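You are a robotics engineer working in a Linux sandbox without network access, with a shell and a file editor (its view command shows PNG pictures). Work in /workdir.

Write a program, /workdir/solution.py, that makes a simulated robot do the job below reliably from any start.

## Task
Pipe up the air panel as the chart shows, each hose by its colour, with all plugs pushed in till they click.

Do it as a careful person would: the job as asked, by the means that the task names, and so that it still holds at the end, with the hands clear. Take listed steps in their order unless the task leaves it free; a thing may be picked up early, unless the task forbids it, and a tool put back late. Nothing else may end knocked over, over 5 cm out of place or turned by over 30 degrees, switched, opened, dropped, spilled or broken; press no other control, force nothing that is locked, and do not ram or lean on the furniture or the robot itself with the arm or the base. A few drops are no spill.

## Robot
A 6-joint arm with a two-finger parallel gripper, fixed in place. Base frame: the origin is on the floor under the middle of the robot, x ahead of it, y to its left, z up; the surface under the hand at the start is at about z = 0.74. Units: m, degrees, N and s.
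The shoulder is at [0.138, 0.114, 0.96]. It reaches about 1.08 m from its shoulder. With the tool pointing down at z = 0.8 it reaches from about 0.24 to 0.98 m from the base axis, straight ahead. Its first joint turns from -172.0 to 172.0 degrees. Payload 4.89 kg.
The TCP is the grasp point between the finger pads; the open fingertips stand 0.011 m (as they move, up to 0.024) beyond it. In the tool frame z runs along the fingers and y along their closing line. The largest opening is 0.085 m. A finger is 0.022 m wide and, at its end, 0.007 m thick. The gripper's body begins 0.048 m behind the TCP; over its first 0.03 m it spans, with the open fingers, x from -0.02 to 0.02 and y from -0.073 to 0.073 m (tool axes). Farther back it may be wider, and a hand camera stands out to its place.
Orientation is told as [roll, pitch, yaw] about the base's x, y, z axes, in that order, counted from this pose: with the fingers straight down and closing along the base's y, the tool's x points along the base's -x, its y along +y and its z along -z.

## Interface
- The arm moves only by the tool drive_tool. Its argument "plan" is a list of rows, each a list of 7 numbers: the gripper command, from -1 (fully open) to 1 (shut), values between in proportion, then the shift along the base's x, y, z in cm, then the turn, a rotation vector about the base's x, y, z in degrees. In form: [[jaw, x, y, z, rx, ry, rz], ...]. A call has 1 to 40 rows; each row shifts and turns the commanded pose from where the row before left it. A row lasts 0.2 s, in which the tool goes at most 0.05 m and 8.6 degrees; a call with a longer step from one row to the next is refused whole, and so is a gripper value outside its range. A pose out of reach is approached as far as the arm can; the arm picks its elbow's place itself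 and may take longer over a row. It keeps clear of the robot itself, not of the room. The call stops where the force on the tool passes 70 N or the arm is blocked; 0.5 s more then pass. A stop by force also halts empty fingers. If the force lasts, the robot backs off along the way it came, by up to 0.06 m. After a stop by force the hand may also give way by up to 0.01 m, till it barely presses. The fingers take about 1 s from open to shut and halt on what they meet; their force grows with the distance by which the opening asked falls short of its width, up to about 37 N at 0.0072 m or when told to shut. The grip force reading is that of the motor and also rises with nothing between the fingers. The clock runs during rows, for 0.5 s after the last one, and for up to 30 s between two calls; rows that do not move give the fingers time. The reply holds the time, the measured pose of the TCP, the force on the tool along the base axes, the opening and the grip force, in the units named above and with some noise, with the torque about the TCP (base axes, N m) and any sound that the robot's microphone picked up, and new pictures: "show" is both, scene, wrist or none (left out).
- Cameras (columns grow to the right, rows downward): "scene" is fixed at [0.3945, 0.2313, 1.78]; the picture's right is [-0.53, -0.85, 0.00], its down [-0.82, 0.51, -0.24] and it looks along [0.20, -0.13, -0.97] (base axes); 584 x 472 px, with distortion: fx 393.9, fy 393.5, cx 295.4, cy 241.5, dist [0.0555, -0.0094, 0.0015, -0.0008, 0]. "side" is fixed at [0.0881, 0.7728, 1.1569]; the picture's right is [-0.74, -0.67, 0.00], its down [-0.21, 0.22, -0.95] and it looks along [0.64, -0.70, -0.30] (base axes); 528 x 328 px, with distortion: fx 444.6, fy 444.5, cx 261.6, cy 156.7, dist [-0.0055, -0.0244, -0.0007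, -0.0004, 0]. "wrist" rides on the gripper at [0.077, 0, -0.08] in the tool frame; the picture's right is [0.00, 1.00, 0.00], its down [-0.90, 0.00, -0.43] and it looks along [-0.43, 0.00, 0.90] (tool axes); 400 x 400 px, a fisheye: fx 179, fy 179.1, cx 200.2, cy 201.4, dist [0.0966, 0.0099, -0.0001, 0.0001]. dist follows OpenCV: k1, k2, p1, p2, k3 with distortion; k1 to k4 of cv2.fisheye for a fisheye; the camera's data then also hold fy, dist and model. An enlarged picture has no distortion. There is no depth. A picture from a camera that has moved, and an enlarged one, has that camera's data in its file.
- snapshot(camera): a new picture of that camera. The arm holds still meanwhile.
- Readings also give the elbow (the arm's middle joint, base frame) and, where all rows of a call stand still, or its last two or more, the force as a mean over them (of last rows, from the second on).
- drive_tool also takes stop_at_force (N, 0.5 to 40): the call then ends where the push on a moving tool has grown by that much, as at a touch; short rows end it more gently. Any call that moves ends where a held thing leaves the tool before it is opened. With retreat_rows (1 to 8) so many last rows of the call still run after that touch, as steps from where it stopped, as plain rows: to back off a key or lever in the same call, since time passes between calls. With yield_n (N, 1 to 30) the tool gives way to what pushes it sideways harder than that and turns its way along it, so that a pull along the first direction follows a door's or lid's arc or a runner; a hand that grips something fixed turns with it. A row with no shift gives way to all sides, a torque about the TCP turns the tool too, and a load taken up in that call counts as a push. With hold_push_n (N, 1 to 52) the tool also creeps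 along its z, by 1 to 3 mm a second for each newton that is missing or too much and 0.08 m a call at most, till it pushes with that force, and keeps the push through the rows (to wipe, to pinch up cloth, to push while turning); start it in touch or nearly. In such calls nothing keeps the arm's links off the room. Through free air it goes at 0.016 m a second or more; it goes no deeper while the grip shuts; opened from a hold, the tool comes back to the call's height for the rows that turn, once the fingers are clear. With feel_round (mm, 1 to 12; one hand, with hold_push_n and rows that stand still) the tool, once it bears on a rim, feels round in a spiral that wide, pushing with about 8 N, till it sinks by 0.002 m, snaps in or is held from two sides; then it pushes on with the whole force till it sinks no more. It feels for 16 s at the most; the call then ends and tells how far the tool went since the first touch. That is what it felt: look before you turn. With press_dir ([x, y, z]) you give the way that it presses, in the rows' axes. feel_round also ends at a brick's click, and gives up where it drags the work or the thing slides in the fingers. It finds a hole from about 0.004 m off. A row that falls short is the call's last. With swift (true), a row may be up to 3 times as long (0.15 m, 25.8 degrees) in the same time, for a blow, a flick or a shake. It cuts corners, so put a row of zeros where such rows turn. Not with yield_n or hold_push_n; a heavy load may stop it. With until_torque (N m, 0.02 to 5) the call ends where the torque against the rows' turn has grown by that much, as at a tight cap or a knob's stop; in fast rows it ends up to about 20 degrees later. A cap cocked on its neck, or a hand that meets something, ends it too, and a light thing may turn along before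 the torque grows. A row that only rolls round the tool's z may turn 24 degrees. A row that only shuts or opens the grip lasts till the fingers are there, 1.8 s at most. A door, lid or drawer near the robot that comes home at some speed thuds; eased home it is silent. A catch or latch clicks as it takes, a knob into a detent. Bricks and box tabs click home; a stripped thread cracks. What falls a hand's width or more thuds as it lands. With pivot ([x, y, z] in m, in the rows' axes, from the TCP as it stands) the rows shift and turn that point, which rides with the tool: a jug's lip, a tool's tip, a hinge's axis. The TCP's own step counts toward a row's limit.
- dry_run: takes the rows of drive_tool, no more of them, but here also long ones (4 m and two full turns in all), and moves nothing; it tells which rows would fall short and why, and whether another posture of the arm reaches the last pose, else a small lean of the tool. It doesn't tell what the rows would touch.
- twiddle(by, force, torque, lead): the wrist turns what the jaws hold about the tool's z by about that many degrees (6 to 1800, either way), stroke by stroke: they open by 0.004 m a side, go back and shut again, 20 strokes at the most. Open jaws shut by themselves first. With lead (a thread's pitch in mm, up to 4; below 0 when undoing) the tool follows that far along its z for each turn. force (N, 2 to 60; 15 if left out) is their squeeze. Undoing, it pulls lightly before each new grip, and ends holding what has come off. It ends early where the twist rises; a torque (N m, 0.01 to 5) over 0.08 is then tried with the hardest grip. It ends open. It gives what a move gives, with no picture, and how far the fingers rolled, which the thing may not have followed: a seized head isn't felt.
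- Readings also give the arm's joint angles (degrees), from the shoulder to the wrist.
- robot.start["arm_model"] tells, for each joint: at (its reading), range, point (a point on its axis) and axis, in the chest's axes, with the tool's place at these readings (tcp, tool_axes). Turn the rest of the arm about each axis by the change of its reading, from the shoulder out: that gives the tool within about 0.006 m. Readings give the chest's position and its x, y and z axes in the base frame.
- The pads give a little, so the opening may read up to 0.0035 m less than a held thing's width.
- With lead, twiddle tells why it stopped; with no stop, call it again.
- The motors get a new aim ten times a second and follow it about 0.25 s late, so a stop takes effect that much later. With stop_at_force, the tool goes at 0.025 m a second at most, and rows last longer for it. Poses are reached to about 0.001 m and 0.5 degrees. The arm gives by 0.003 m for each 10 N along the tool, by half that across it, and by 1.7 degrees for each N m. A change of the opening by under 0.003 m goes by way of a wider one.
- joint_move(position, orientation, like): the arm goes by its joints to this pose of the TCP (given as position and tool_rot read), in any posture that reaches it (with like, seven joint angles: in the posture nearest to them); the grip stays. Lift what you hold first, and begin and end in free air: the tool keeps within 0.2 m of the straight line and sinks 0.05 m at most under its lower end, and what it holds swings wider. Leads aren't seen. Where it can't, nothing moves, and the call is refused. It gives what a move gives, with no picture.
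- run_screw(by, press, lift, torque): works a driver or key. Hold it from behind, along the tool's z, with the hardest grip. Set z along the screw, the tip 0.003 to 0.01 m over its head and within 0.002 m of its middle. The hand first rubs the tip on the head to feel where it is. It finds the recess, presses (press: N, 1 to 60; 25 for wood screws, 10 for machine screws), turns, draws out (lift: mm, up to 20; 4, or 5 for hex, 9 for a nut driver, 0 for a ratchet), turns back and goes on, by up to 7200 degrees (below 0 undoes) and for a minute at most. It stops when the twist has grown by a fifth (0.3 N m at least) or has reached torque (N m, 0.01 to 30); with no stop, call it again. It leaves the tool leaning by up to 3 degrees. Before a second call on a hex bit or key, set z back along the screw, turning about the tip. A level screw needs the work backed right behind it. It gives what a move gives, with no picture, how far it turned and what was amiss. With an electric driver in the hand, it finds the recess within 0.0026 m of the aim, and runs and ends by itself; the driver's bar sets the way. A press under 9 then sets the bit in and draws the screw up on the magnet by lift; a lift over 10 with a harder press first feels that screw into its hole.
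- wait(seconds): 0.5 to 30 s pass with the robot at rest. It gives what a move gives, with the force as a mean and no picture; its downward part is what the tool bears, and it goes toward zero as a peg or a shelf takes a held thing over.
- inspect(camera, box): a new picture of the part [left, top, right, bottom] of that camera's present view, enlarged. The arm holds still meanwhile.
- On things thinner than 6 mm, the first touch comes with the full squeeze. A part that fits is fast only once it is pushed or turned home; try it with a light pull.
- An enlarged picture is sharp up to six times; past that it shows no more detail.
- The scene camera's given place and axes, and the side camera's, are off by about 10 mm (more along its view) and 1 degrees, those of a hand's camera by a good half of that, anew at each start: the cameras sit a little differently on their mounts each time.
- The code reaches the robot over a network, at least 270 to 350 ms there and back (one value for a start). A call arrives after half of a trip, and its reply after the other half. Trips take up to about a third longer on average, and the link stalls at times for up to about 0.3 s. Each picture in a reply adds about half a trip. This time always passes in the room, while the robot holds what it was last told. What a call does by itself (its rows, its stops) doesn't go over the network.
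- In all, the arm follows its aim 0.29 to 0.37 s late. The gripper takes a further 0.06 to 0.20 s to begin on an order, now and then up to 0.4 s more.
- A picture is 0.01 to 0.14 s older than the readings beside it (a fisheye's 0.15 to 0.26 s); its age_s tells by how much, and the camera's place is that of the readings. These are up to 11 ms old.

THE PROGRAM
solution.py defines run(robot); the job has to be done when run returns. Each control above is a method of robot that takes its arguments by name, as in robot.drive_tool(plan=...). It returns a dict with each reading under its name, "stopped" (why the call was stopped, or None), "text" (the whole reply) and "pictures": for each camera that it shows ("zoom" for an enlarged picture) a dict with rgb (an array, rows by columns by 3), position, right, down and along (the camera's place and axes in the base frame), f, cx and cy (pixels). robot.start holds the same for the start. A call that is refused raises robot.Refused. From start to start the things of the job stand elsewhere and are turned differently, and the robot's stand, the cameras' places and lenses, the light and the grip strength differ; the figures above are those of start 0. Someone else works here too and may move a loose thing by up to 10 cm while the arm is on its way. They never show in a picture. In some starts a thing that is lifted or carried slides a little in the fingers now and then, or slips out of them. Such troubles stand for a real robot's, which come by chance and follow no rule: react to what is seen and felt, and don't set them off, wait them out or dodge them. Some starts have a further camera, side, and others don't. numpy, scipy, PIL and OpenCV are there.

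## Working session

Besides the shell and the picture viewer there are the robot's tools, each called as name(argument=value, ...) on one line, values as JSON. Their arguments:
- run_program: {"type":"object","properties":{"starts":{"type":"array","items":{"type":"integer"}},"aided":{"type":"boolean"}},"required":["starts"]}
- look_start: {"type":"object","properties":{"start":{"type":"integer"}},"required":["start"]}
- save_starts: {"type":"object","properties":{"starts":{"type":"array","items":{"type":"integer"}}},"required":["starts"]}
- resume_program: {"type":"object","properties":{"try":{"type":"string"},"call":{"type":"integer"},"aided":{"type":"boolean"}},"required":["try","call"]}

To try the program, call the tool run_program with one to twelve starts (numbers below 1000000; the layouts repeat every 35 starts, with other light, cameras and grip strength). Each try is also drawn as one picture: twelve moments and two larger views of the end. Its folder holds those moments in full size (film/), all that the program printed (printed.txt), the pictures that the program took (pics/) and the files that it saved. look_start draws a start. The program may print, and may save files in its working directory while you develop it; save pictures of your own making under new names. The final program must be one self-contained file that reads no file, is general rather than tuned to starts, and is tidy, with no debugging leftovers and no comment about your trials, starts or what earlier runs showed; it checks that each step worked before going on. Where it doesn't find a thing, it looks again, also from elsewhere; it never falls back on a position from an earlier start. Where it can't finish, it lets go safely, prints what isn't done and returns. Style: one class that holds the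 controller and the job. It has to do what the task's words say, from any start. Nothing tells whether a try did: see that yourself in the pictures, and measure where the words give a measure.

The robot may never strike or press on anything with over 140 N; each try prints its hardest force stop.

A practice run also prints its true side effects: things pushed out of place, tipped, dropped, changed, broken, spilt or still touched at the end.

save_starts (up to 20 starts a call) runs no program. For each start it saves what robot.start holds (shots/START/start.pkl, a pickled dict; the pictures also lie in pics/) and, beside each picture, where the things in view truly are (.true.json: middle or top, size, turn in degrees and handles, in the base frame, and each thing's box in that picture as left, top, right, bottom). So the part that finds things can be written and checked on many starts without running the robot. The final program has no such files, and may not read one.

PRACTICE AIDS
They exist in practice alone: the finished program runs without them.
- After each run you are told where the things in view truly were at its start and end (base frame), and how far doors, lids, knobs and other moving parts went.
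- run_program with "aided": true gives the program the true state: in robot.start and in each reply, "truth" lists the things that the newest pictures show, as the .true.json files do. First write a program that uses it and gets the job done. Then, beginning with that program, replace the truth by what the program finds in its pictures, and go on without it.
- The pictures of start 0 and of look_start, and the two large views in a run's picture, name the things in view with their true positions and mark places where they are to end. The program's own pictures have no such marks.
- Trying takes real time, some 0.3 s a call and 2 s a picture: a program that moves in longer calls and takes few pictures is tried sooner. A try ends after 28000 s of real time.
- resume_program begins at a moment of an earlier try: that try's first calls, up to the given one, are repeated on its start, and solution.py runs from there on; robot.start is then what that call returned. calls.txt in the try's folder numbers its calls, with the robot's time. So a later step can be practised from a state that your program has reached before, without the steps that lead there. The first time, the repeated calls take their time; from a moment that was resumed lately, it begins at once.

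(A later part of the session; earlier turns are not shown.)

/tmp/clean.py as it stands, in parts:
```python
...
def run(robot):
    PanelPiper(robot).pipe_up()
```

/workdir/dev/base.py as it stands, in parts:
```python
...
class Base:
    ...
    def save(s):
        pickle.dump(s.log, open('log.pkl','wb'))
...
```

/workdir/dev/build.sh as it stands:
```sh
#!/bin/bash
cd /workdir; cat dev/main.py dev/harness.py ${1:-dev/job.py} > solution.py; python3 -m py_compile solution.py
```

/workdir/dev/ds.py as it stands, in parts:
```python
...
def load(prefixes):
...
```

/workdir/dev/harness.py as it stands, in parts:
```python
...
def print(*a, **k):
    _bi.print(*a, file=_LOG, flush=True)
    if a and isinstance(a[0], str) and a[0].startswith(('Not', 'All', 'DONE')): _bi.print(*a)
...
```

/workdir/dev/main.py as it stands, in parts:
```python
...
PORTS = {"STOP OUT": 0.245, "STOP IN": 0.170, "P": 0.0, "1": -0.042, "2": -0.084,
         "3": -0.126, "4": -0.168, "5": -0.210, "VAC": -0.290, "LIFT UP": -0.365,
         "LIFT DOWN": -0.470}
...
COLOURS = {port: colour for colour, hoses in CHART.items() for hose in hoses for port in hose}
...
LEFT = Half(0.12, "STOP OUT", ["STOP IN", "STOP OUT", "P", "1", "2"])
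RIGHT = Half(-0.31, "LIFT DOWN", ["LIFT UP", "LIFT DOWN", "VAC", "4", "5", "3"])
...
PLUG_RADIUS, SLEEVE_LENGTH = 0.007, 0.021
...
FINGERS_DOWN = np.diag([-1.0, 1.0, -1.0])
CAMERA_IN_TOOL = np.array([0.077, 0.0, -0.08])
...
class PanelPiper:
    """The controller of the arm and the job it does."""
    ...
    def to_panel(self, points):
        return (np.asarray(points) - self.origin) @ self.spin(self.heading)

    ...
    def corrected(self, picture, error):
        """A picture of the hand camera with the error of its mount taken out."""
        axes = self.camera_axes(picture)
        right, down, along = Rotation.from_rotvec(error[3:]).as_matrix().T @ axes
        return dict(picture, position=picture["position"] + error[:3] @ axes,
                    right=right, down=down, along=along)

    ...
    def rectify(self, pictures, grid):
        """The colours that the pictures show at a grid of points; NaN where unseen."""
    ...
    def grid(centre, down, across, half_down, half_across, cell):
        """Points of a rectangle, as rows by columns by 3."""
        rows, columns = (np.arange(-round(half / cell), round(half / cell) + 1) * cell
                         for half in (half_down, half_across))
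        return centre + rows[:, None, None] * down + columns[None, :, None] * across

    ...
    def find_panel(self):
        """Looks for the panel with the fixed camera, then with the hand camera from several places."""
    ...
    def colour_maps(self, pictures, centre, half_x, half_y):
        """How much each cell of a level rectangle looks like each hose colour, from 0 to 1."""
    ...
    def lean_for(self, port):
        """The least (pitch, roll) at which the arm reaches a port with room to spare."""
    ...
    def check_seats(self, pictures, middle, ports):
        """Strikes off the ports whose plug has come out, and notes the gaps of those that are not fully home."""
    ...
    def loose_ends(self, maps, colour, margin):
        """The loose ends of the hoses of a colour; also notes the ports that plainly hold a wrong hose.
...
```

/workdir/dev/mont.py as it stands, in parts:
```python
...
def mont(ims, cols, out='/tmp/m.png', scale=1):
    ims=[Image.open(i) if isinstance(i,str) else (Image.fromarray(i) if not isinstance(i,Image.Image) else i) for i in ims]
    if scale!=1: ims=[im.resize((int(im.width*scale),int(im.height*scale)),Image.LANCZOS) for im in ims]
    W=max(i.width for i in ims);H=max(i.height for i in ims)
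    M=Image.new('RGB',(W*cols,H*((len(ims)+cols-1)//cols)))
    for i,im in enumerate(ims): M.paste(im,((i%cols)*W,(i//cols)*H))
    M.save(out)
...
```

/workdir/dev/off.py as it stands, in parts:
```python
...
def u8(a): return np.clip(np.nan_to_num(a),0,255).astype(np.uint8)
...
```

```bash
cd /workdir; sed -n 780,1114p solution.py
```

```text
        self.take(self.holding_pose(places[0], heading, grip), HOSE_OPENING)
        if self.holds(0.0005, 0.008):
            # A plug that may lie under a hose is drawn out before it is lifted.
            behind = places[0] + 0.05 * self.spin(end.way.headings[index]) @ X
            if (self.clutter(maps, end.plug.centre, end.plug.heading, (-26, 30), (9, 13)) > 0.02
                    and behind[0] > TABLE_EDGE + 0.02 and self.hand_fits(self.holding_pose(behind, heading, grip))):
                places.append(behind)
            route = [place + 0.004 * Z for place in places] + [places[-1] + 0.03 * Z, goal + 0.03 * Z, goal + 0.004 * Z]
            if self.move(*(self.holding_pose(place, heading, grip) for place in route), step=0.01, stop_at_force=5):
                self.note_move(end.plug, end.plug.centre + goal - spot)
            else:
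                self.slacken(self.holding_pose(route[0], heading, grip)[0])
        self.let_go()

    # ----------------------------------------------------------- plugging in

    def lean_for(self, port):
        """The least (pitch, roll) at which the arm reaches a port with room to spare."""
        side = 1 if self.to_base(self.mouth(port))[1] > 0 else -1
        for pitch, roll in ((0, 0), (0, 15), (0, 28), (-10, 28), (-18, 32)):
            grip = Grip(0, 0.004, pitch, side * roll)
            if self.reaches(self.holding_pose(self.mouth(port), 0, grip), 0.005):
                break
        return pitch, side * roll

    def approach(self, port, grip):
        """The poses by which a carried plug comes down in front of a port."""
        return [self.holding_pose(self.mouth(port) - back * X + up * Z, 0, grip)
                for back, up in ((0.08, CARRY_HEIGHT - PORT_HEIGHT), (0.055, 0.008))]

    def plug_in(self, port, grip):
        """Pushes the plug in the hand into a port; True once it has clicked."""
        def pose(back, up, tilt):
            collar = self.mouth(port) - (back - COLLAR) * X + up * Z
            place, angles = self.holding_pose(collar - COLLAR * X, 0, grip)
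            turn = self.rotation(angles + tilt * X) @ self.rotation(angles).T
            return collar + turn @ (place - collar), angles + tilt * X

        # A plug whose hose held its tail up was gripped nose down: a tilt about its collar levels it.
        for up, tilt in ((0, 0), (0, -12), (-0.0035, 0), (0.0035, 0), (0, -22)):
            ready = pose(NOSE + 0.012, up, tilt)
            self.move(ready, step=0.005, stop_at_force=17)
            if not self.holds_plug():
                return False
            trim = (ready[0] - self.tcp()) * [0, 1, 1]
            self.move(*((pose(back, up, tilt)[0] + trim, ready[1]) for back in (NOSE + 0.008, COLLAR - 0.009)),
                      step=0.002, stop_at_force=17)
            if "snap" in str(self.reply.get("heard")):
                self.seated.add(port)
                return True
            self.move(ready, step=0.005, stop_at_force=17)
        self.move(pose(0.06, 0.01, 0), step=0.01)
        return False

    def set_down(self, place, heading, grip):
        """Lays the plug in the hand, if there still is one, on the table and lets go."""
        pose = self.holding_pose(place, heading, grip)
        if self.holds_plug():
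            here, angles = self.present_pose()
            above = self.withdrawn(pose, CARRY_HEIGHT - place[2])
            self.move((np.r_[min(here[0], -0.06), here[1], above[0][2]], angles), above, pose,
                      step=0.005, stop_at_force=6)
        self.let_go()

    def free_spot(self, maps, port, grip):
        """The roomiest place in front of a port at which the hand can lay a plug down; or None."""
        spots = self.grid(np.array([-0.11, PORTS[port], PLUG_RADIUS + 0.002]), X, Y, 0.04, 0.03, 0.01).reshape(-1, 3)
        room = self.sample(maps, ndimage.distance_transform_edt(maps["things"] < 0.5), spots[:, :2])
        return next((spot for spot in spots[np.argsort(-room)] if self.hand_fits(self.holding_pose(spot, 0, grip))), None)

    def connect(self, maps, close, plug, grip, port):
        """Takes a plug to a port; where it does not go in, lays it down again."""
        heading = self.wrist_heading(plug.centre, plug.heading)
        self.take(self.holding_pose(plug.centre, heading, grip), PLUG_OPENING)
        if not self.holds_plug():
            self.let_go()
            return
        grip = self.grip_as_taken(plug.centre, heading, grip)
        # A plug whose nose lies under a hose is drawn out before it is lifted.
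        places = [plug.centre + 0.002 * Z]
        behind = places[0] - 0.035 * self.spin(heading) @ X
        if (self.clutter(close, plug.centre, heading, (10, 36), (9, 15)) > 0.02 and behind[0] > TABLE_EDGE + 0.015
                and self.hand_fits(self.holding_pose(behind, heading, grip))):
            places.append(behind)
        route = [self.holding_pose(place, heading, grip) for place in places]
        route.append(self.withdrawn(route[-1], CARRY_HEIGHT - PLUG_RADIUS))
        leaning = grip._replace(roll=self.leans[port][1])
        if not self.move(*route, *self.approach(port, leaning), step=0.02, stop_at_force=6):
            self.set_down(places[-1], heading, grip)
        elif self.plug_in(port, leaning):
            self.note_move(plug, self.mouth(port) - COLLAR * X)
            self.let_go()
        elif (spot := self.free_spot(maps, port, grip)) is None:
            self.set_down(places[-1], heading, grip)
        else:
            self.note_move(plug, spot)
            self.set_down(spot, 0, grip)

    def advance(self, maps, end, port, crowded):
        """Takes a plug to its port or, if it has none yet or offers no hold, into the open."""
        plug = end.plug
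        if port and plug.score and self.mishaps_at(plug.centre) % 3 < 2:
            close = self.look_closely(plug.centre, plug.heading)
            seen = self.fit_plug(close, self.layers(close, plug.colour), plug.colour, plug.centre,
                                 plug.heading + np.arange(-14, 15, 2), 0.009)
            if seen.score < 0.7:
                self.mishaps.append(plug.centre)
                return
            grip = self.plan_grip(close, seen, self.leans[port][0], crowded)
            if grip:
                self.connect(maps, close, seen, grip, port)
                return
        self.clear_plug(maps, end, 0.09 if port else 0.16)

    # --------------------------------------------------------------- mending

    def take_from_port(self, port, gap):
        """Shuts the fingers on the plug in a port; gives the grip."""
        grip = Grip(-0.002, 0.006, *self.leans[port])
        self.mishaps.append(self.mouth(port))
        self.take(self.holding_pose(self.mouth(port) - (COLLAR + gap) * X, 0, grip), PLUG_OPENING)
        return grip

    def press_home(self, port, gap):
        """Pushes a plug that has been drawn some way out of its port back in."""
        grip = self.take_from_port(port, gap)
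        if self.holds_plug():
            self.move(self.holding_pose(self.mouth(port) - (COLLAR - 0.009) * X, 0, grip), step=0.002, stop_at_force=17)
        elif gap > 0.004:
            self.seated.remove(port)
        self.let_go()

    def unplug(self, maps, port, lift=0.0):
        """Draws the plug out of a port and lays it on the table.

        With a lift it raises the hose by that much instead, and plugs it in again.
        """
        grip = self.take_from_port(port, self.gaps.pop(port, 0))
        spot = self.free_spot(maps, port, grip._replace(roll=0))
        out = self.holding_pose(self.mouth(port) - 0.055 * X, 0, grip)
        if spot is None or not self.holds_plug() or not self.move(out, step=0.003, stop_at_force=20):
            self.let_go()
            return
        self.seated.remove(port)
        if lift:
            self.move(self.within_reach(out[0] - 0.04 * X + lift * Z, out[1]), step=0.02, stop_at_force=6)
            if self.move(*self.approach(port, grip), step=0.02, stop_at_force=6) and self.plug_in(port, grip):
                self.let_go()
                return
        self.set_down(spot, 0, grip._replace(roll=0))

    def untangle(self, maps, outer):
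        """Frees a long hose from the others: takes it off its valve and lifts it clear by its outer plug."""
        if self.seated.issuperset((outer, MATES[outer])):
            self.unplug(maps, MATES[outer])
            if MATES[outer] not in self.seated:
                self.unplug(maps, outer, lift=HOSE_LENGTH[COLOURS[outer]])

    def mend(self, maps, half, ports):
        """Presses these plugs home again; where one keeps creeping out, the long hose is caught and taut."""
        if any(self.mishaps_at(self.mouth(port)) in (2, 4) for port in ports):
            self.untangle(maps, half.outermost)
        for port in ports:
            if port in self.gaps:
                self.press_home(port, self.gaps.pop(port))

    # --------------------------------------------------------------- the job

    def survey(self, middle):
        """Pictures of one half of the table."""
        self.place_camera(np.array([-0.19, middle, 0.38]), [0, 0, 0])
        return [self.look(self.grid(np.array([-0.14, middle + side, 0.0]), X, Y, 0.18, 0.18, 0.18))
                for side in (-0.175, 0.175)]

    def seat_gap(self, pictures, port):
        """How far the plug in a port stands out of it, by the two ends of its sleeve."""
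        mix, front = SLEEVES[COLOURS[port]]
        grid = self.grid(self.mouth(port) + [-0.025, 0, 0.006], -X, Y, 0.025, 0.003, 0.00025)
        shade = np.log(np.nan_to_num(self.rectify(pictures, grid)).mean(axis=1) + 10) @ mix
        slope = ndimage.gaussian_filter1d(shade, 3, order=1)
        gaps = np.arange(-0.003, 0.012, 0.00025)
        rise, fall = (np.interp(gaps + back, -grid[:, 0, 0], slope) for back in (front, front + SLEEVE_LENGTH))
        return gaps[np.argmax(rise - fall)]

    def check_seats(self, pictures, middle, ports):
        """Strikes off the ports whose plug has come out, and notes the gaps of those that are not fully home."""
        maps = self.colour_maps(pictures, np.array([-0.03, middle, PORT_HEIGHT]), 0.04, 0.37)
        for port in self.seated.intersection(ports):
            gap = self.seat_gap(pictures, port)
            centre = self.mouth(port)[:2] - (COLLAR + gap) * X[:2]
            shown = np.mean([self.patch(maps, maps[COLOURS[port]], centre, 0, (-6, 0), side)
                             for side in ((-5, -3), (3, 5))])
            self.gaps.pop(port, None)
            if shown < 0.3:
                self.seated.remove(port)
            elif gap > min(0.0016, self.first_gaps.setdefault(port, gap) + 0.0011):
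                self.gaps[port] = gap
                del self.first_gaps[port]

    @staticmethod
    def misplaced(colour, ports, partners):
        """The fewest ports whose plugs must come out, for hoses that join these ends to fit the chart."""
        hoses = [(ports[end], ports[partner]) for end, partner in enumerate(partners) if end < partner]
        return min(([port for hose, route in zip(hoses, routes) for port in hose if port and port not in route]
                    for routes in permutations(CHART[colour])), key=len)

    def loose_ends(self, maps, colour, margin):
        """The loose ends of the hoses of a colour; also notes the ports that plainly hold a wrong hose.

        The goals of each end are the ports that it may go to by all pairings within the margin of doubt,
        and whether its hose would then loop.
        """
        ends, ports, ways = self.find_ends(maps, colour)
        if not ends:
            return []
        loose = [end for end, port in enumerate(ports) if not port]
        free = [port for hose in CHART[colour] for port in hose if port not in ports]
        # A hose that is loose at both ends goes to its cylinder first, and to its valve after.
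        first = [port for port in free if MATES[port] in free and not port.isdigit()]
        pairings = self.pair_up(ends, ways)
        readings = []
        for doubt, partners in pairings:
            wanted = [MATES.get(ports[partner]) for partner in partners]
            if not self.misplaced(colour, ports, partners):
                readings.append((doubt, partners, {(end, port) for end in loose for port in free
                                                   if port == wanted[end] or not wanted[end] and port in first}))
        least, partners, _ = readings[0]
        self.astray[colour] = self.misplaced(colour, ports, pairings[0][1]) if least > pairings[0][0] + 25 else []
        sure = set.intersection(*(moves for doubt, _, moves in readings if doubt <= least + margin))
        found = []
        for end in loose:
            plug, partner = ends[end], partners[end]
            way = ways[end][partner]
            if ways[partner][end].cost < way.cost:
                way = Way(0, ways[partner][end].points[::-1], ways[partner][end].headings[::-1] + 180)
            bend = way.headings[-1] - way.headings[0] + plug.heading - ends[partner].heading
            goals = {port: not ports[partner] and (bend > 0) != (PORTS[port] > PORTS[MATES[port]])
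                     for other, port in sure if other == end}
            found.append(LooseEnd(plug, way, ends[partner].centre if ports[partner] else None, goals))
        return found

    def in_the_way(self, port, plug):
        """Whether the hose from a port would come to arch over a plug."""
        hose = CHART[COLOURS[port]][0]
        closes_bow = COLOURS[port] in SHORT and self.seated.intersection(hose)
        places = [PORTS.get(end, AIR_OUTLET[1]) for end in (hose if closes_bow else [port])]
        return plug.centre[0] > -0.135 and min(places) - 0.028 < plug.centre[1] < max(places) + 0.028

    def choose_step(self, maps, ends, half, due, in_vain):
        """The best next step: a loose end, and the port to take it to or None to move it into the open."""
        steps = []
        for end in ends:
            mishaps = self.mishaps_at(end.plug.centre)
            clearing = 0.2 + 0.25 * in_vain + mishaps
            if end.plug.centre[0] < TABLE_EDGE + 0.028:
                steps.append((clearing - 2, end, None))
            if not end.goals:
                hold = self.plan_hose_grip(maps, end.way)
                steps.append((clearing + 12 + (0.15 * hold[0] if hold else 9), end, None))
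            for port in set(end.goals).intersection(due):
                # The hose nearer to the panel takes the inner ports.
                nearness = 1 - end.plug.centre[0] / TABLE_EDGE
                rank = due.index(port) + 0.6 * end.goals[port] + 0.55 * (
                    nearness if port == half.outermost else 1 - nearness)
                # A long hose that is carried out over a short one would wind round it.
                if COLOURS[port] in SHORT and half.outermost not in self.seated:
                    rank += 2
                for other in ends:
                    if other is not end and self.in_the_way(port, other.plug):
                        steps.append((rank + 3.9 + 0.25 * in_vain + self.mishaps_at(other.plug.centre), other, None))
                        rank += 4.5
                ready = mishaps < 2 and self.plan_grip(maps, end.plug, self.leans[port][0])
                steps.append((rank + (mishaps if ready else clearing), end, port))
        return min(steps, key=lambda step: step[0], default=(0, None, None))[1:]

    def work_on(self, half, due):
        """Fills the ports of one half that are due; True if a first look shows them all rightly filled."""
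        in_vain = 0
        for count in range(20):
            middle = half.middle + (0, 0.07, -0.07)[in_vain // 2 % 3]
            pictures = self.survey(middle)
            self.check_seats(pictures, middle, half.ports)
            maps = self.colour_maps(pictures, np.array([-0.17, middle, PLUG_RADIUS]), 0.21, 0.37)
            mendable = [port for port in half.ports if self.mishaps_at(self.mouth(port)) < 5]
            if proud := [port for port in mendable if port in self.gaps]:
                self.mend(maps, half, proud)
                continue
            colours = {COLOURS[port] for port in half.ports if port not in self.seated or len(CHART[COLOURS[port]]) > 1}
            margin = 8 if in_vain < 4 else 0
            ends = [end for colour in sorted(colours) for end in self.loose_ends(maps, colour, margin)]
            if wrong := [port for port in mendable if port in self.astray.get(COLOURS[port], [])]:
                self.unplug(maps, wrong[0])
                continue
            if self.seated.issuperset(due):
                return count == 0
            end, port = self.choose_step(maps, ends, half, due, in_vain)
            if end:
                self.advance(maps, end, port, crowded=in_vain > 0)
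            in_vain = 0 if port in self.seated else in_vain + 1
            if end and in_vain:
                self.mishaps.append(end.plug.centre)
            if in_vain == 7:
                break
        return False

    def fill_ports(self):
        """Works through the stages; True once a last look at both halves shows every plug in its port."""
        return any(self.work_on(half, due) and self.seated.issuperset(PORTS) for half, due in STAGES)

    def pipe_up(self):
        """Does the job, and tells what is left undone."""
        checked = False
        try:
            self.set_opening(PLUG_OPENING)
            if self.find_panel():
                self.leans = {port: self.lean_for(port) for port in PORTS}
                checked = self.fill_ports()
            else:
                print("The panel was not found.")
        except self.robot.Refused as refusal:
            print(f"A call was refused: {refusal}")
            here, angles = self.present_pose()
            if self.jaw > 0.99:
                self.move((np.r_[here[:2], FINGERTIP], angles), step=0.005, stop_at_force=6)
            self.let_go()
        faulty = set(self.gaps).union(*self.astray.values())
        missing = [port for port in PORTS if port not in self.seated or port in faulty]
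        if missing:
            print(f"Not done: the right hose is not fully home in {', '.join(missing)}.")
        else:
            print("All hoses are plugged in." if checked else "Not done: the last check of the plugs.")


def run(robot):
    PanelPiper(robot).pipe_up()
```

View /workdir/runs/037_start424/film.png

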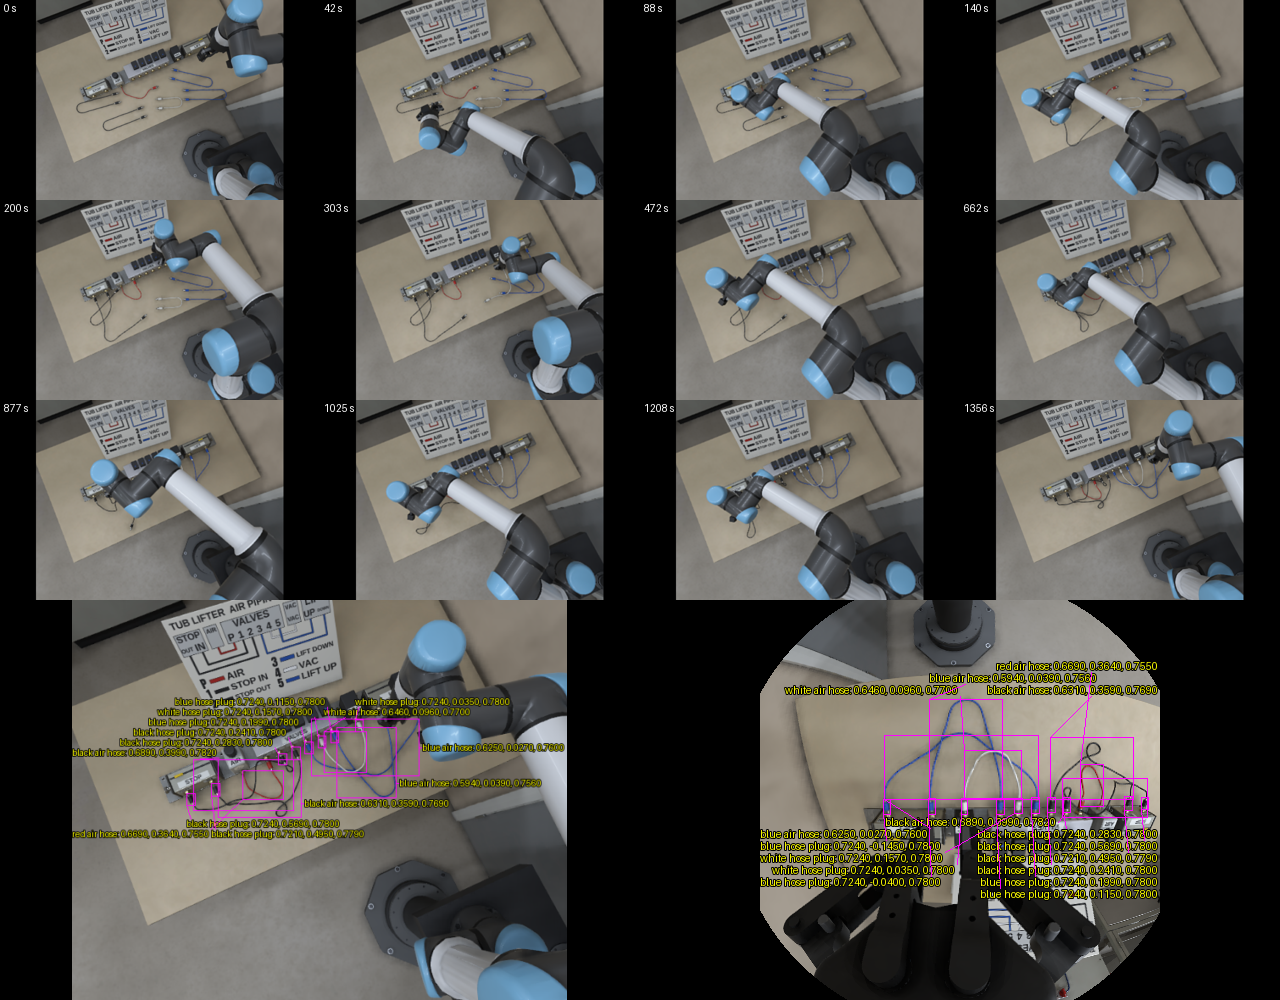

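```bash
cd /workdir; cat dev/rs307.py; cat dev/mont.py; cat dev/off.py | head -60; python3 - <<'E'
import json,glob
for f in sorted(glob.glob('runs/037_start424/pics/*_zoom.json')):
    d=json.load(open(f)); p=d['position']
    print(f[-13:-10],[round(x,2) for x in p],end=' | ')
E
```

```text
from off import *
import base64,subprocess
from PIL import Image
st=pickle.load(open('/workdir/shots/307/start.pkl','rb')); b=PanelPiper(NS(start=st))
def pic(n):
    d=json.load(open(f'/workdir/runs/031_start307/pics/{n:03d}_zoom.json')); d={k:np.array(v) if isinstance(v,list) else v for k,v in d.items()}
    d['rgb']=np.array(Image.open(f'/workdir/runs/031_start307/pics/{n:03d}_zoom.png').convert('RGB')); return d
it=iter([4,6,9,11,14,16,19,21])
b.zoom=lambda p:pic(next(it)); b.place_camera=lambda *a:True
print(b.find_panel(),b.origin,b.heading)
del b.zoom,b.place_camera
b.seated=set(PORTS)|{'AIR'}; b.jaw=1-2*PLUG_OPENING/FULL_OPENING; b.mishaps=[]
print({p:round(1000*b.seat_gap([b.corrected(pic(n),b.camera_error) for n in (427,428)],p),2) for p in RIGHT.ports})
state={q:v for q,v in vars(b).items() if q not in ('robot','reply')}
state['lens']=dict(state['lens'],rgb=state['lens']['rgb'].shape)
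open('/workdir/dev/jobr.py','w').write(f"RESUME={base64.b64encode(pickle.dumps(state))!r}\ndef develop(job):\n    job.find_panel=lambda: True\n    job.pipe_up()\n".replace("job.find_panel=","PanelPiper.find_panel=").replace("lambda: True","lambda s: True"))
subprocess.run(['/workdir/dev/build.sh','dev/jobr.py'])
import sys
from PIL import Image
def mont(ims, cols, out='/tmp/m.png', scale=1):
    ims=[Image.open(i) if isinstance(i,str) else (Image.fromarray(i) if not isinstance(i,Image.Image) else i) for i in ims]
    if scale!=1: ims=[im.resize((int(im.width*scale),int(im.height*scale)),Image.LANCZOS) for im in ims]
    W=max(i.width for i in ims);H=max(i.height for i in ims)
    M=Image.new('RGB',(W*cols,H*((len(ims)+cols-1)//cols)))
    for i,im in enumerate(ims): M.paste(im,((i%cols)*W,(i//cols)*H))
    M.save(out)
if __name__=='__main__':
    mont(sys.argv[3:],int(sys.argv[1]),scale=float(sys.argv[2]))
import sys,pickle,glob,time; sys.path.insert(0,'/workdir/dev')
from main import *
from mont import mont
from types import SimpleNamespace as NS
_S=pickle.load(open('/workdir/shots/0/start.pkl','rb'))
def jobfor(k):
    b=PanelPiper(NS(start=_S)); b.origin=k['origin']; b.heading=k['heading']; return b
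def kept(run,tag=None):
    return [k for k in pickle.load(open(f'/workdir/runs/{run}/keep.pkl','rb')) if tag is None or k['tag']==tag]
def u8(a): return np.clip(np.nan_to_num(a),0,255).astype(np.uint8)
import json
def truth_plugs(s,b):
    d=json.load(open(f'/workdir/shots/{s}/pics/000_scene.true.json'))
    return [(t['name'].split()[0], b.to_panel(np.array(t['centre']))) for t in d['things'] if t['name'].endswith('plug')]
import main as _m
_m.keep=lambda *a,**k:None
_jobfor=jobfor
def jobfor(k):
    b=_jobfor(k)
    if 'state' in k: vars(b).update(k['state'])
    elif 'seated' in k: b.seated=k['seated']
    b.outline=b.hand_outline(); b.leans=b.leans or {p:(0,0) for p in PORTS}
    return b
def smaps(b,k): return b.colour_maps(k['pictures'],np.array([-0.17,k['middle'],PLUG_RADIUS]),0.21,0.37)
004 [0.51, 0.49, 0.93] | 006 [0.51, 0.21, 0.93] | 009 [0.51, -0.06, 0.93] | 011 [0.61, 0.21, 0.88] | 014 [0.6, 0.15, 0.89] | 016 [0.6, 0.27, 0.89] | 019 [0.6, 0.26, 0.89] | 021 [0.6, 0.13, 0.89] | 027 [0.51, 0.48, 0.93] | 029 [0.51, 0.2, 0.93] | 032 [0.51, -0.07, 0.93] | 034 [0.61, 0.21, 0.88] | 037 [0.59, 0.15, 0.9] | 039 [0.58, 0.29, 0.9] | 042 [0.58, 0.28, 0.91] | 044 [0.58, 0.15, 0.91] | 047 [0.55, 0.44, 1.12] | 048 [0.55, 0.44, 1.12] | 051 [0.66, 0.47, 0.98] | 066 [0.55, 0.44, 1.12] | 067 [0.55, 0.44, 1.12] | 070 [0.58, 0.36, 0.98] | 084 [0.55, 0.45, 1.12] | 085 [0.55, 0.45, 1.12] | 088 [0.65, 0.23, 0.98] | 102 [0.55, 0.45, 1.12] | 103 [0.55, 0.45, 1.12] | 105 [0.55, 0.02, 1.12] | 106 [0.55, 0.02, 1.12] | 109 [0.7, 0.07, 0.98] | 122 [0.55, 0.02, 1.12] | 123 [0.55, 0.02, 1.12] | 125 [0.56, 0.06, 0.98] | 138 [0.55, 0.02, 1.12] | 139 [0.55, 0.02, 1.12] | 142 [0.58, 0.23, 0.98] | 154 [0.55, 0.02, 1.12] | 155 [0.55, 0.02, 1.12] | 158 [0.65, 0.1, 0.98] | 170 [0.55, 0.02, 1.12] | 171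 [0.55, 0.02, 1.12] | 173 [0.57, 0.18, 0.98] | 186 [0.55, 0.02, 1.12] | 187 [0.55, 0.02, 1.12] | 189 [0.59, 0.08, 0.98] | 191 [0.57, 0.05, 0.98] | 201 [0.55, 0.02, 1.12] | 202 [0.55, 0.02, 1.12] | 205 [0.56, 0.12, 0.98] | 217 [0.55, 0.02, 1.12] | 218 [0.55, 0.02, 1.12] | 220 [0.55, 0.45, 1.12] | 221 [0.55, 0.45, 1.12] | 223 [0.73, 0.44, 0.98] | 226 [0.67, 0.56, 0.98] | 237 [0.55, 0.45, 1.12] | 238 [0.55, 0.45, 1.12] | 247 [0.55, 0.45, 1.12] | 248 [0.55, 0.45, 1.12] | 250 [0.52, 0.36, 0.98] | 263 [0.55, 0.45, 1.12] | 264 [0.55, 0.45, 1.12] | 266 [0.73, 0.44, 0.98] | 268 [0.66, 0.58, 0.98] | 278 [0.55, 0.45, 1.12] | 279 [0.55, 0.45, 1.12] | 281 [0.68, 0.51, 0.98] | 292 [0.55, 0.52, 1.12] | 293 [0.55, 0.52, 1.12] | 302 [0.55, 0.52, 1.12] | 303 [0.55, 0.52, 1.12] | 320 [0.55, 0.52, 1.12] | 321 [0.55, 0.52, 1.12] | 352 [0.55, 0.52, 1.12] | 353 [0.55, 0.52, 1.12] | 355 [0.47, 0.56, 0.98] | 365 [0.55, 0.52, 1.12] | 366 [0.55, 0.52, 1.12] | 368 [0.46, 0.63, 0.98] | 377 [0.55, 0.38, 1.12] | 378 [0.55, 0.38, 1.12] | 380 [0.67, 0.46, 0.98] | 383 [0.55, 0.38, 1.12] | 384 [0.55, 0.38, 1.12] | 386 [0.5, 0.44, 0.98] | 413 [0.55, 0.45, 1.12] | 414 [0.55, 0.45, 1.12] | 416 [0.71, 0.49, 0.98] | 418 [0.7, 0.48, 0.98] | 428 [0.55, 0.02, 1.12] | 429 [0.55, 0.02, 1.12] | 431 [0.55, 0.45, 1.12] | 432 [0.55, 0.45, 1.12] | 434 [0.53, 0.28, 0.98] | 436 [0.55, 0.45, 1.12] | 437 [0.55, 0.45, 1.12] | 439 [0.6, 0.55, 0.98] | 447 [0.55, 0.52, 1.12] | 448 [0.55, 0.52, 1.12] | 450 [0.65, 0.52, 0.98] | 457 [0.55, 0.52, 1.12] | 458 [0.55, 0.52, 1.12] | 460 [0.55, 0.38, 1.12] | 461 [0.55, 0.38, 1.12] | 463 [0.58, 0.29, 0.98] | 475 [0.55, 0.45, 1.12] | 476 [0.55, 0.45, 1.12] | 478 [0.57, 0.54, 0.98] | 485 [0.55, 0.45, 1.12] | 486 [0.55, 0.45, 1.12] | 488 [0.65, 0.51, 0.98] | 495 [0.55, 0.52, 1.12] | 496 [0.55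, 0.52, 1.12] | 506 [0.55, 0.51, 1.12] | 507 [0.55, 0.51, 1.12] | 516 [0.55, 0.52, 1.12] | 517 [0.55, 0.52, 1.12] | 519 [0.68, 0.49, 0.98] | 530 [0.55, 0.51, 1.12] | 531 [0.55, 0.51, 1.12] | 533 [0.57, 0.53, 0.98] | 543 [0.55, 0.38, 1.12] | 544 [0.55, 0.38, 1.12] | 546 [0.67, 0.5, 0.98] | 557 [0.55, 0.38, 1.12] | 558 [0.55, 0.38, 1.12] | 560 [0.62, 0.53, 0.98] | 569 [0.55, 0.45, 1.12] | 570 [0.55, 0.45, 1.12] | 572 [0.62, 0.58, 0.98] | 584 [0.55, 0.45, 1.12] | 585 [0.55, 0.45, 1.12] | 587 [0.55, 0.02, 1.12] | 588 [0.55, 0.02, 1.12] | 
```

```bash
cd /workdir/dev; cat > cr.py <<'E'
# offline view of a clean run: cr.py RUN L|R [from] [to] -> /tmp/cr.png
from off import *
from PIL import Image
def load(run):
    out={}
    for f in sorted(glob.glob(f'/workdir/runs/{run}/pics/*.json')):
        if 'true' in f: continue
        d=json.load(open(f)); d={k:np.array(v) if isinstance(v,list) else v for k,v in d.items()}
        d['rgb']=np.array(Image.open(f[:-5]+'.png').convert('RGB')); n,c=f.split('/')[-1][:-5].split('_'); out[int(n),c]=d
    return out
def calibrated(run):
    P=load(run)
    st=dict(_S,pictures={c:P[0,c] for c in ('scene','wrist')})
    st['position']=np.array(P[0,'wrist']['position'])-FINGERS_DOWN@CAMERA_IN_TOOL
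    snaps=iter([p for (n,c),p in P.items() if n and c=='wrist'])
    b=PanelPiper(NS(start=st,snapshot=lambda camera:{'pictures':{'wrist':next(snaps)}}))
    it=iter([p for (n,c),p in P.items() if c=='zoom'])
    b.zoom=lambda p:next(it); b.place_camera=lambda *a:True
    assert b.find_panel()
    del b.zoom,b.place_camera
    b.leans={p:b.lean_for(p) for p in PORTS}
    Z_={n:b.corrected(p,b.camera_error) for (n,c),p in P.items() if c=='zoom'}
    S=[(n,[Z_[n],Z_[n+1]],b.to_panel(Z_[n]['position'])[1]) for n in Z_ if n+1 in Z_ and b.to_panel(Z_[n]['position'])[2]>0.3]
    return b,Z_,S
def view(b,pics,mid,label='',hx=0.17,hy=0.27,cell=0.001):
    im=u8(b.rectify(pics,b.grid(np.array([-0.14,mid,0.007]),-X,-Y,hx,hy,cell))).copy()
    cv2.putText(im,str(label),(3,im.shape[0]-6),0,0.6,(255,255,0),2); return im
if __name__=='__main__':
    b,Z_,S=calibrated(sys.argv[1]); L=sys.argv[2]=='L'
    ims=[view(b,p,0.12 if L else -0.31,n) for n,p,m in S if (m>-0.1)==L]
    print(len(ims))
    a,z=(int(v) for v in (sys.argv[3:5] or (0,12)))
    mont(ims[a:z],3,'/tmp/cr.png')
E
python3 cr.py 037_start424 L 0 12
```

```text
Traceback (most recent call last):
  File "/workdir/dev/cr.py", line 29, in <module>
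    b,Z_,S=calibrated(sys.argv[1]); L=sys.argv[2]=='L'
           ~~~~~~~~~~^^^^^^^^^^^^^
  File "/workdir/dev/cr.py", line 13, in calibrated
    st=dict(_S,pictures={c:P[0,c] for c in ('scene','wrist')})
            ^^
NameError: name '_S' is not defined. Did you mean: 'NS'?
```

View /tmp/cr.png

```text
The path /tmp/cr.png does not exist. Please provide a valid path.
```

```bash
cd /workdir/dev; sed -i 's/^from PIL import Image/from PIL import Image\nfrom off import _S/' cr.py; python3 cr.py 037_start424 L 0 12
```

```text
calib [2, 6, 3, 3, 0, 0, 0, 0] 2.73 [  0.   -5.1  17.1  -3.4 -15.4   2.9] [0.7621 0.3097 0.7197] -0.02
calib [2, 6, 3, 0, 4, 4, 4, 4] 0.36 [ 10.4   3.7 -14.2   6.3   2.1   6.1] [0.7377 0.3252 0.7405] -0.1
32
```

View /tmp/cr.png

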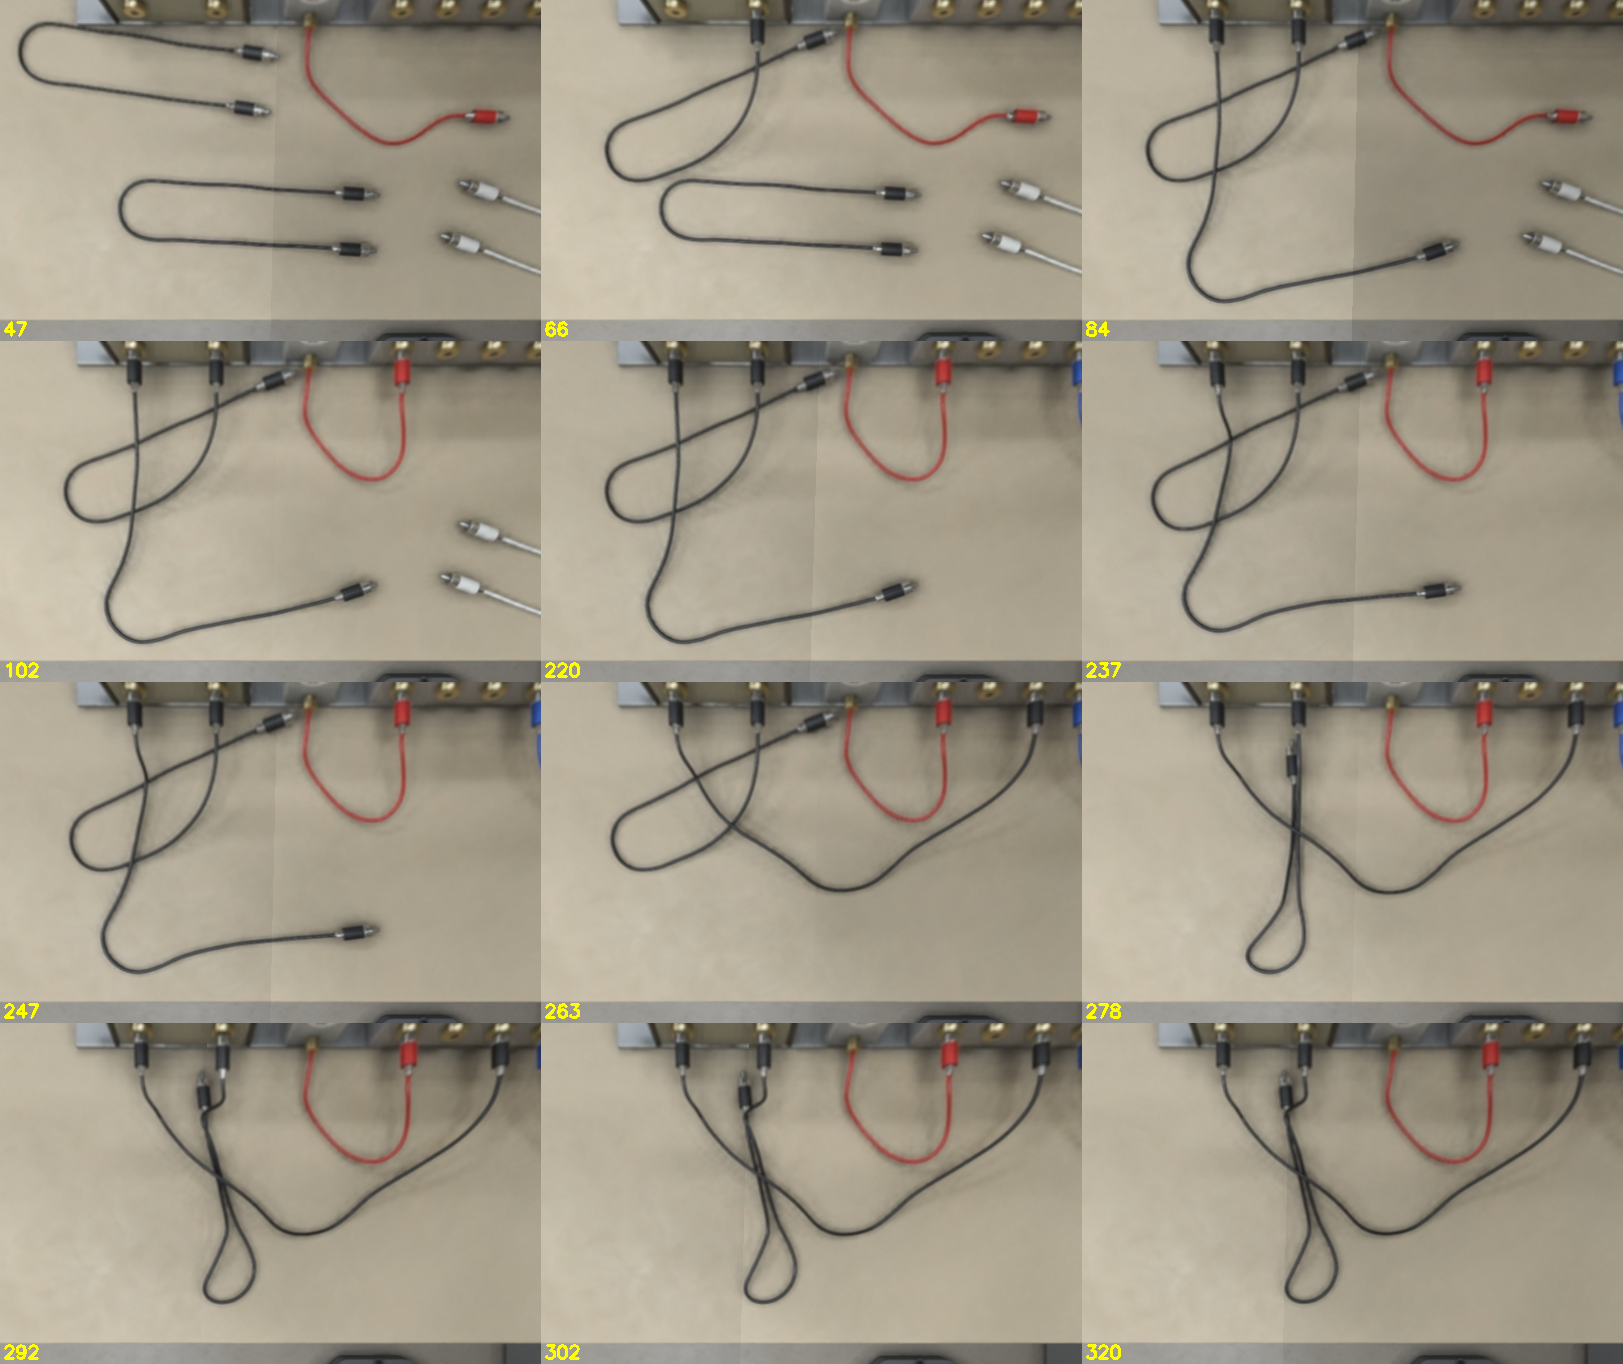

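```bash
cd /workdir/dev; python3 cr.py 037_start424 L 12 32 && python3 -c "
from PIL import Image
im=Image.open('/tmp/cr.png'); im.resize((im.width*3//4,im.height*3//4),Image.LANCZOS).save('/tmp/cr.png')"
```

```text
calib [2, 6, 3, 3, 0, 0, 0, 0] 2.73 [  0.   -5.1  17.1  -3.4 -15.4   2.9] [0.7621 0.3097 0.7197] -0.02
calib [2, 6, 3, 0, 4, 4, 4, 4] 0.36 [ 10.4   3.7 -14.2   6.3   2.1   6.1] [0.7377 0.3252 0.7405] -0.1
32
```

View /tmp/cr.png

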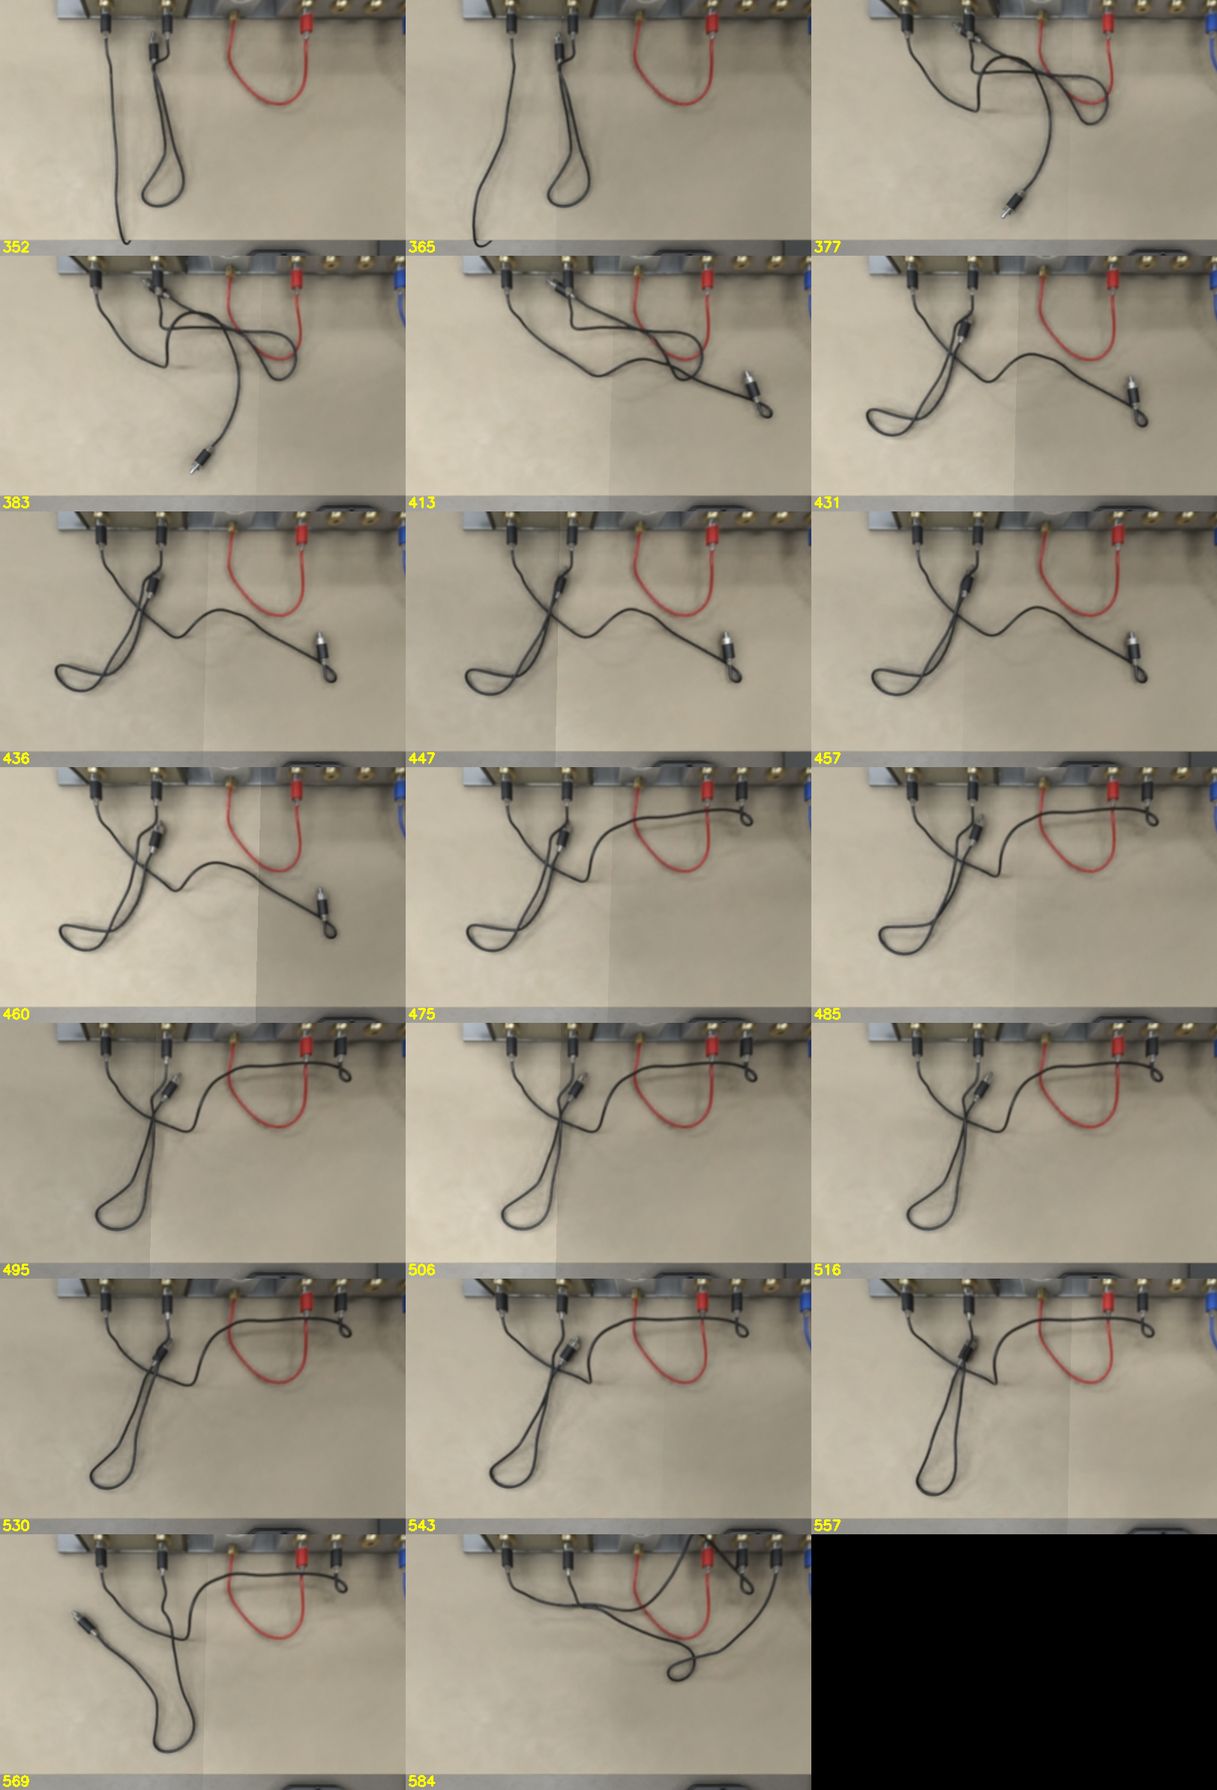

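```bash
cd /workdir/dev
cat > t61.py <<'E'
# replay step choice on clean runs; list choices of a looping end
from cr import *
import main as M, io, contextlib
from multiprocessing import Pool
def one(run):
    out=[]
    with contextlib.redirect_stdout(io.StringIO()):
        b,Z_,S=calibrated(run)
        for n,pics,mid in S:
            half=LEFT if mid>-0.1 else RIGHT
            b.seated=set(PORTS)|{'AIR'}; b.check_seats(pics,mid,half.ports)
            firsts=[p for p in half.ports if not p.isdigit() and p!='P' and p not in b.seated]
            if not firsts: continue
            maps=b.colour_maps(pics,np.array([-0.17,mid,PLUG_RADIUS]),0.21,0.37)
            cols={COLOURS[p] for p in half.ports if p not in b.seated}
            ends=[e for c in sorted(cols) for e in b.loose_ends(maps,c,8)]
            small={k:(v.astype(np.float16) if getattr(v,'ndim',0)==2 else v) for k,v in maps.items() if k in ('things','corner','level','eye')}
            out.append(dict(run=run,n=n,half=tuple(half),mid=mid,seated=set(b.seated),ends=ends,maps=small,origin=b.origin,heading=b.heading,im=view(b,pics,half.middle,f'{run[-3:]} {n}')))
    return out
if __name__=='__main__':
    runs=sorted(r.split('/')[-1] for p in sys.argv[1:] for r in glob.glob(f'/workdir/runs/{p}_*'))
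    with Pool(4) as p: R=sum(p.map(one,runs),[])
    pickle.dump(R,open('/tmp/firsts.pkl','wb')); print(len(R))
E
nproc; time python3 t61.py 036 037
```

```text
2multiprocessing.pool.RemoteTraceback: 
"""
Traceback (most recent call last):
  File "/workdir/dev/t61.py", line 8, in one
    b,Z_,S=calibrated(run)
           ~~~~~~~~~~^^^^^
  File "/workdir/dev/cr.py", line 14, in calibrated
    st=dict(_S,pictures={c:P[0,c] for c in ('scene','wrist')})
                           ~^^^^^
KeyError: (0, 'scene')
"""

The above exception was the direct cause of the following exception:

Traceback (most recent call last):
  File "/workdir/dev/t61.py", line 22, in <module>
    with Pool(4) as p: R=sum(p.map(one,runs),[])
                             ~~~~~^^^^^^^^^^
KeyError: (0, 'scene')

real	1m22.565s
user	2m37.855s
sys	0m1.900s
```

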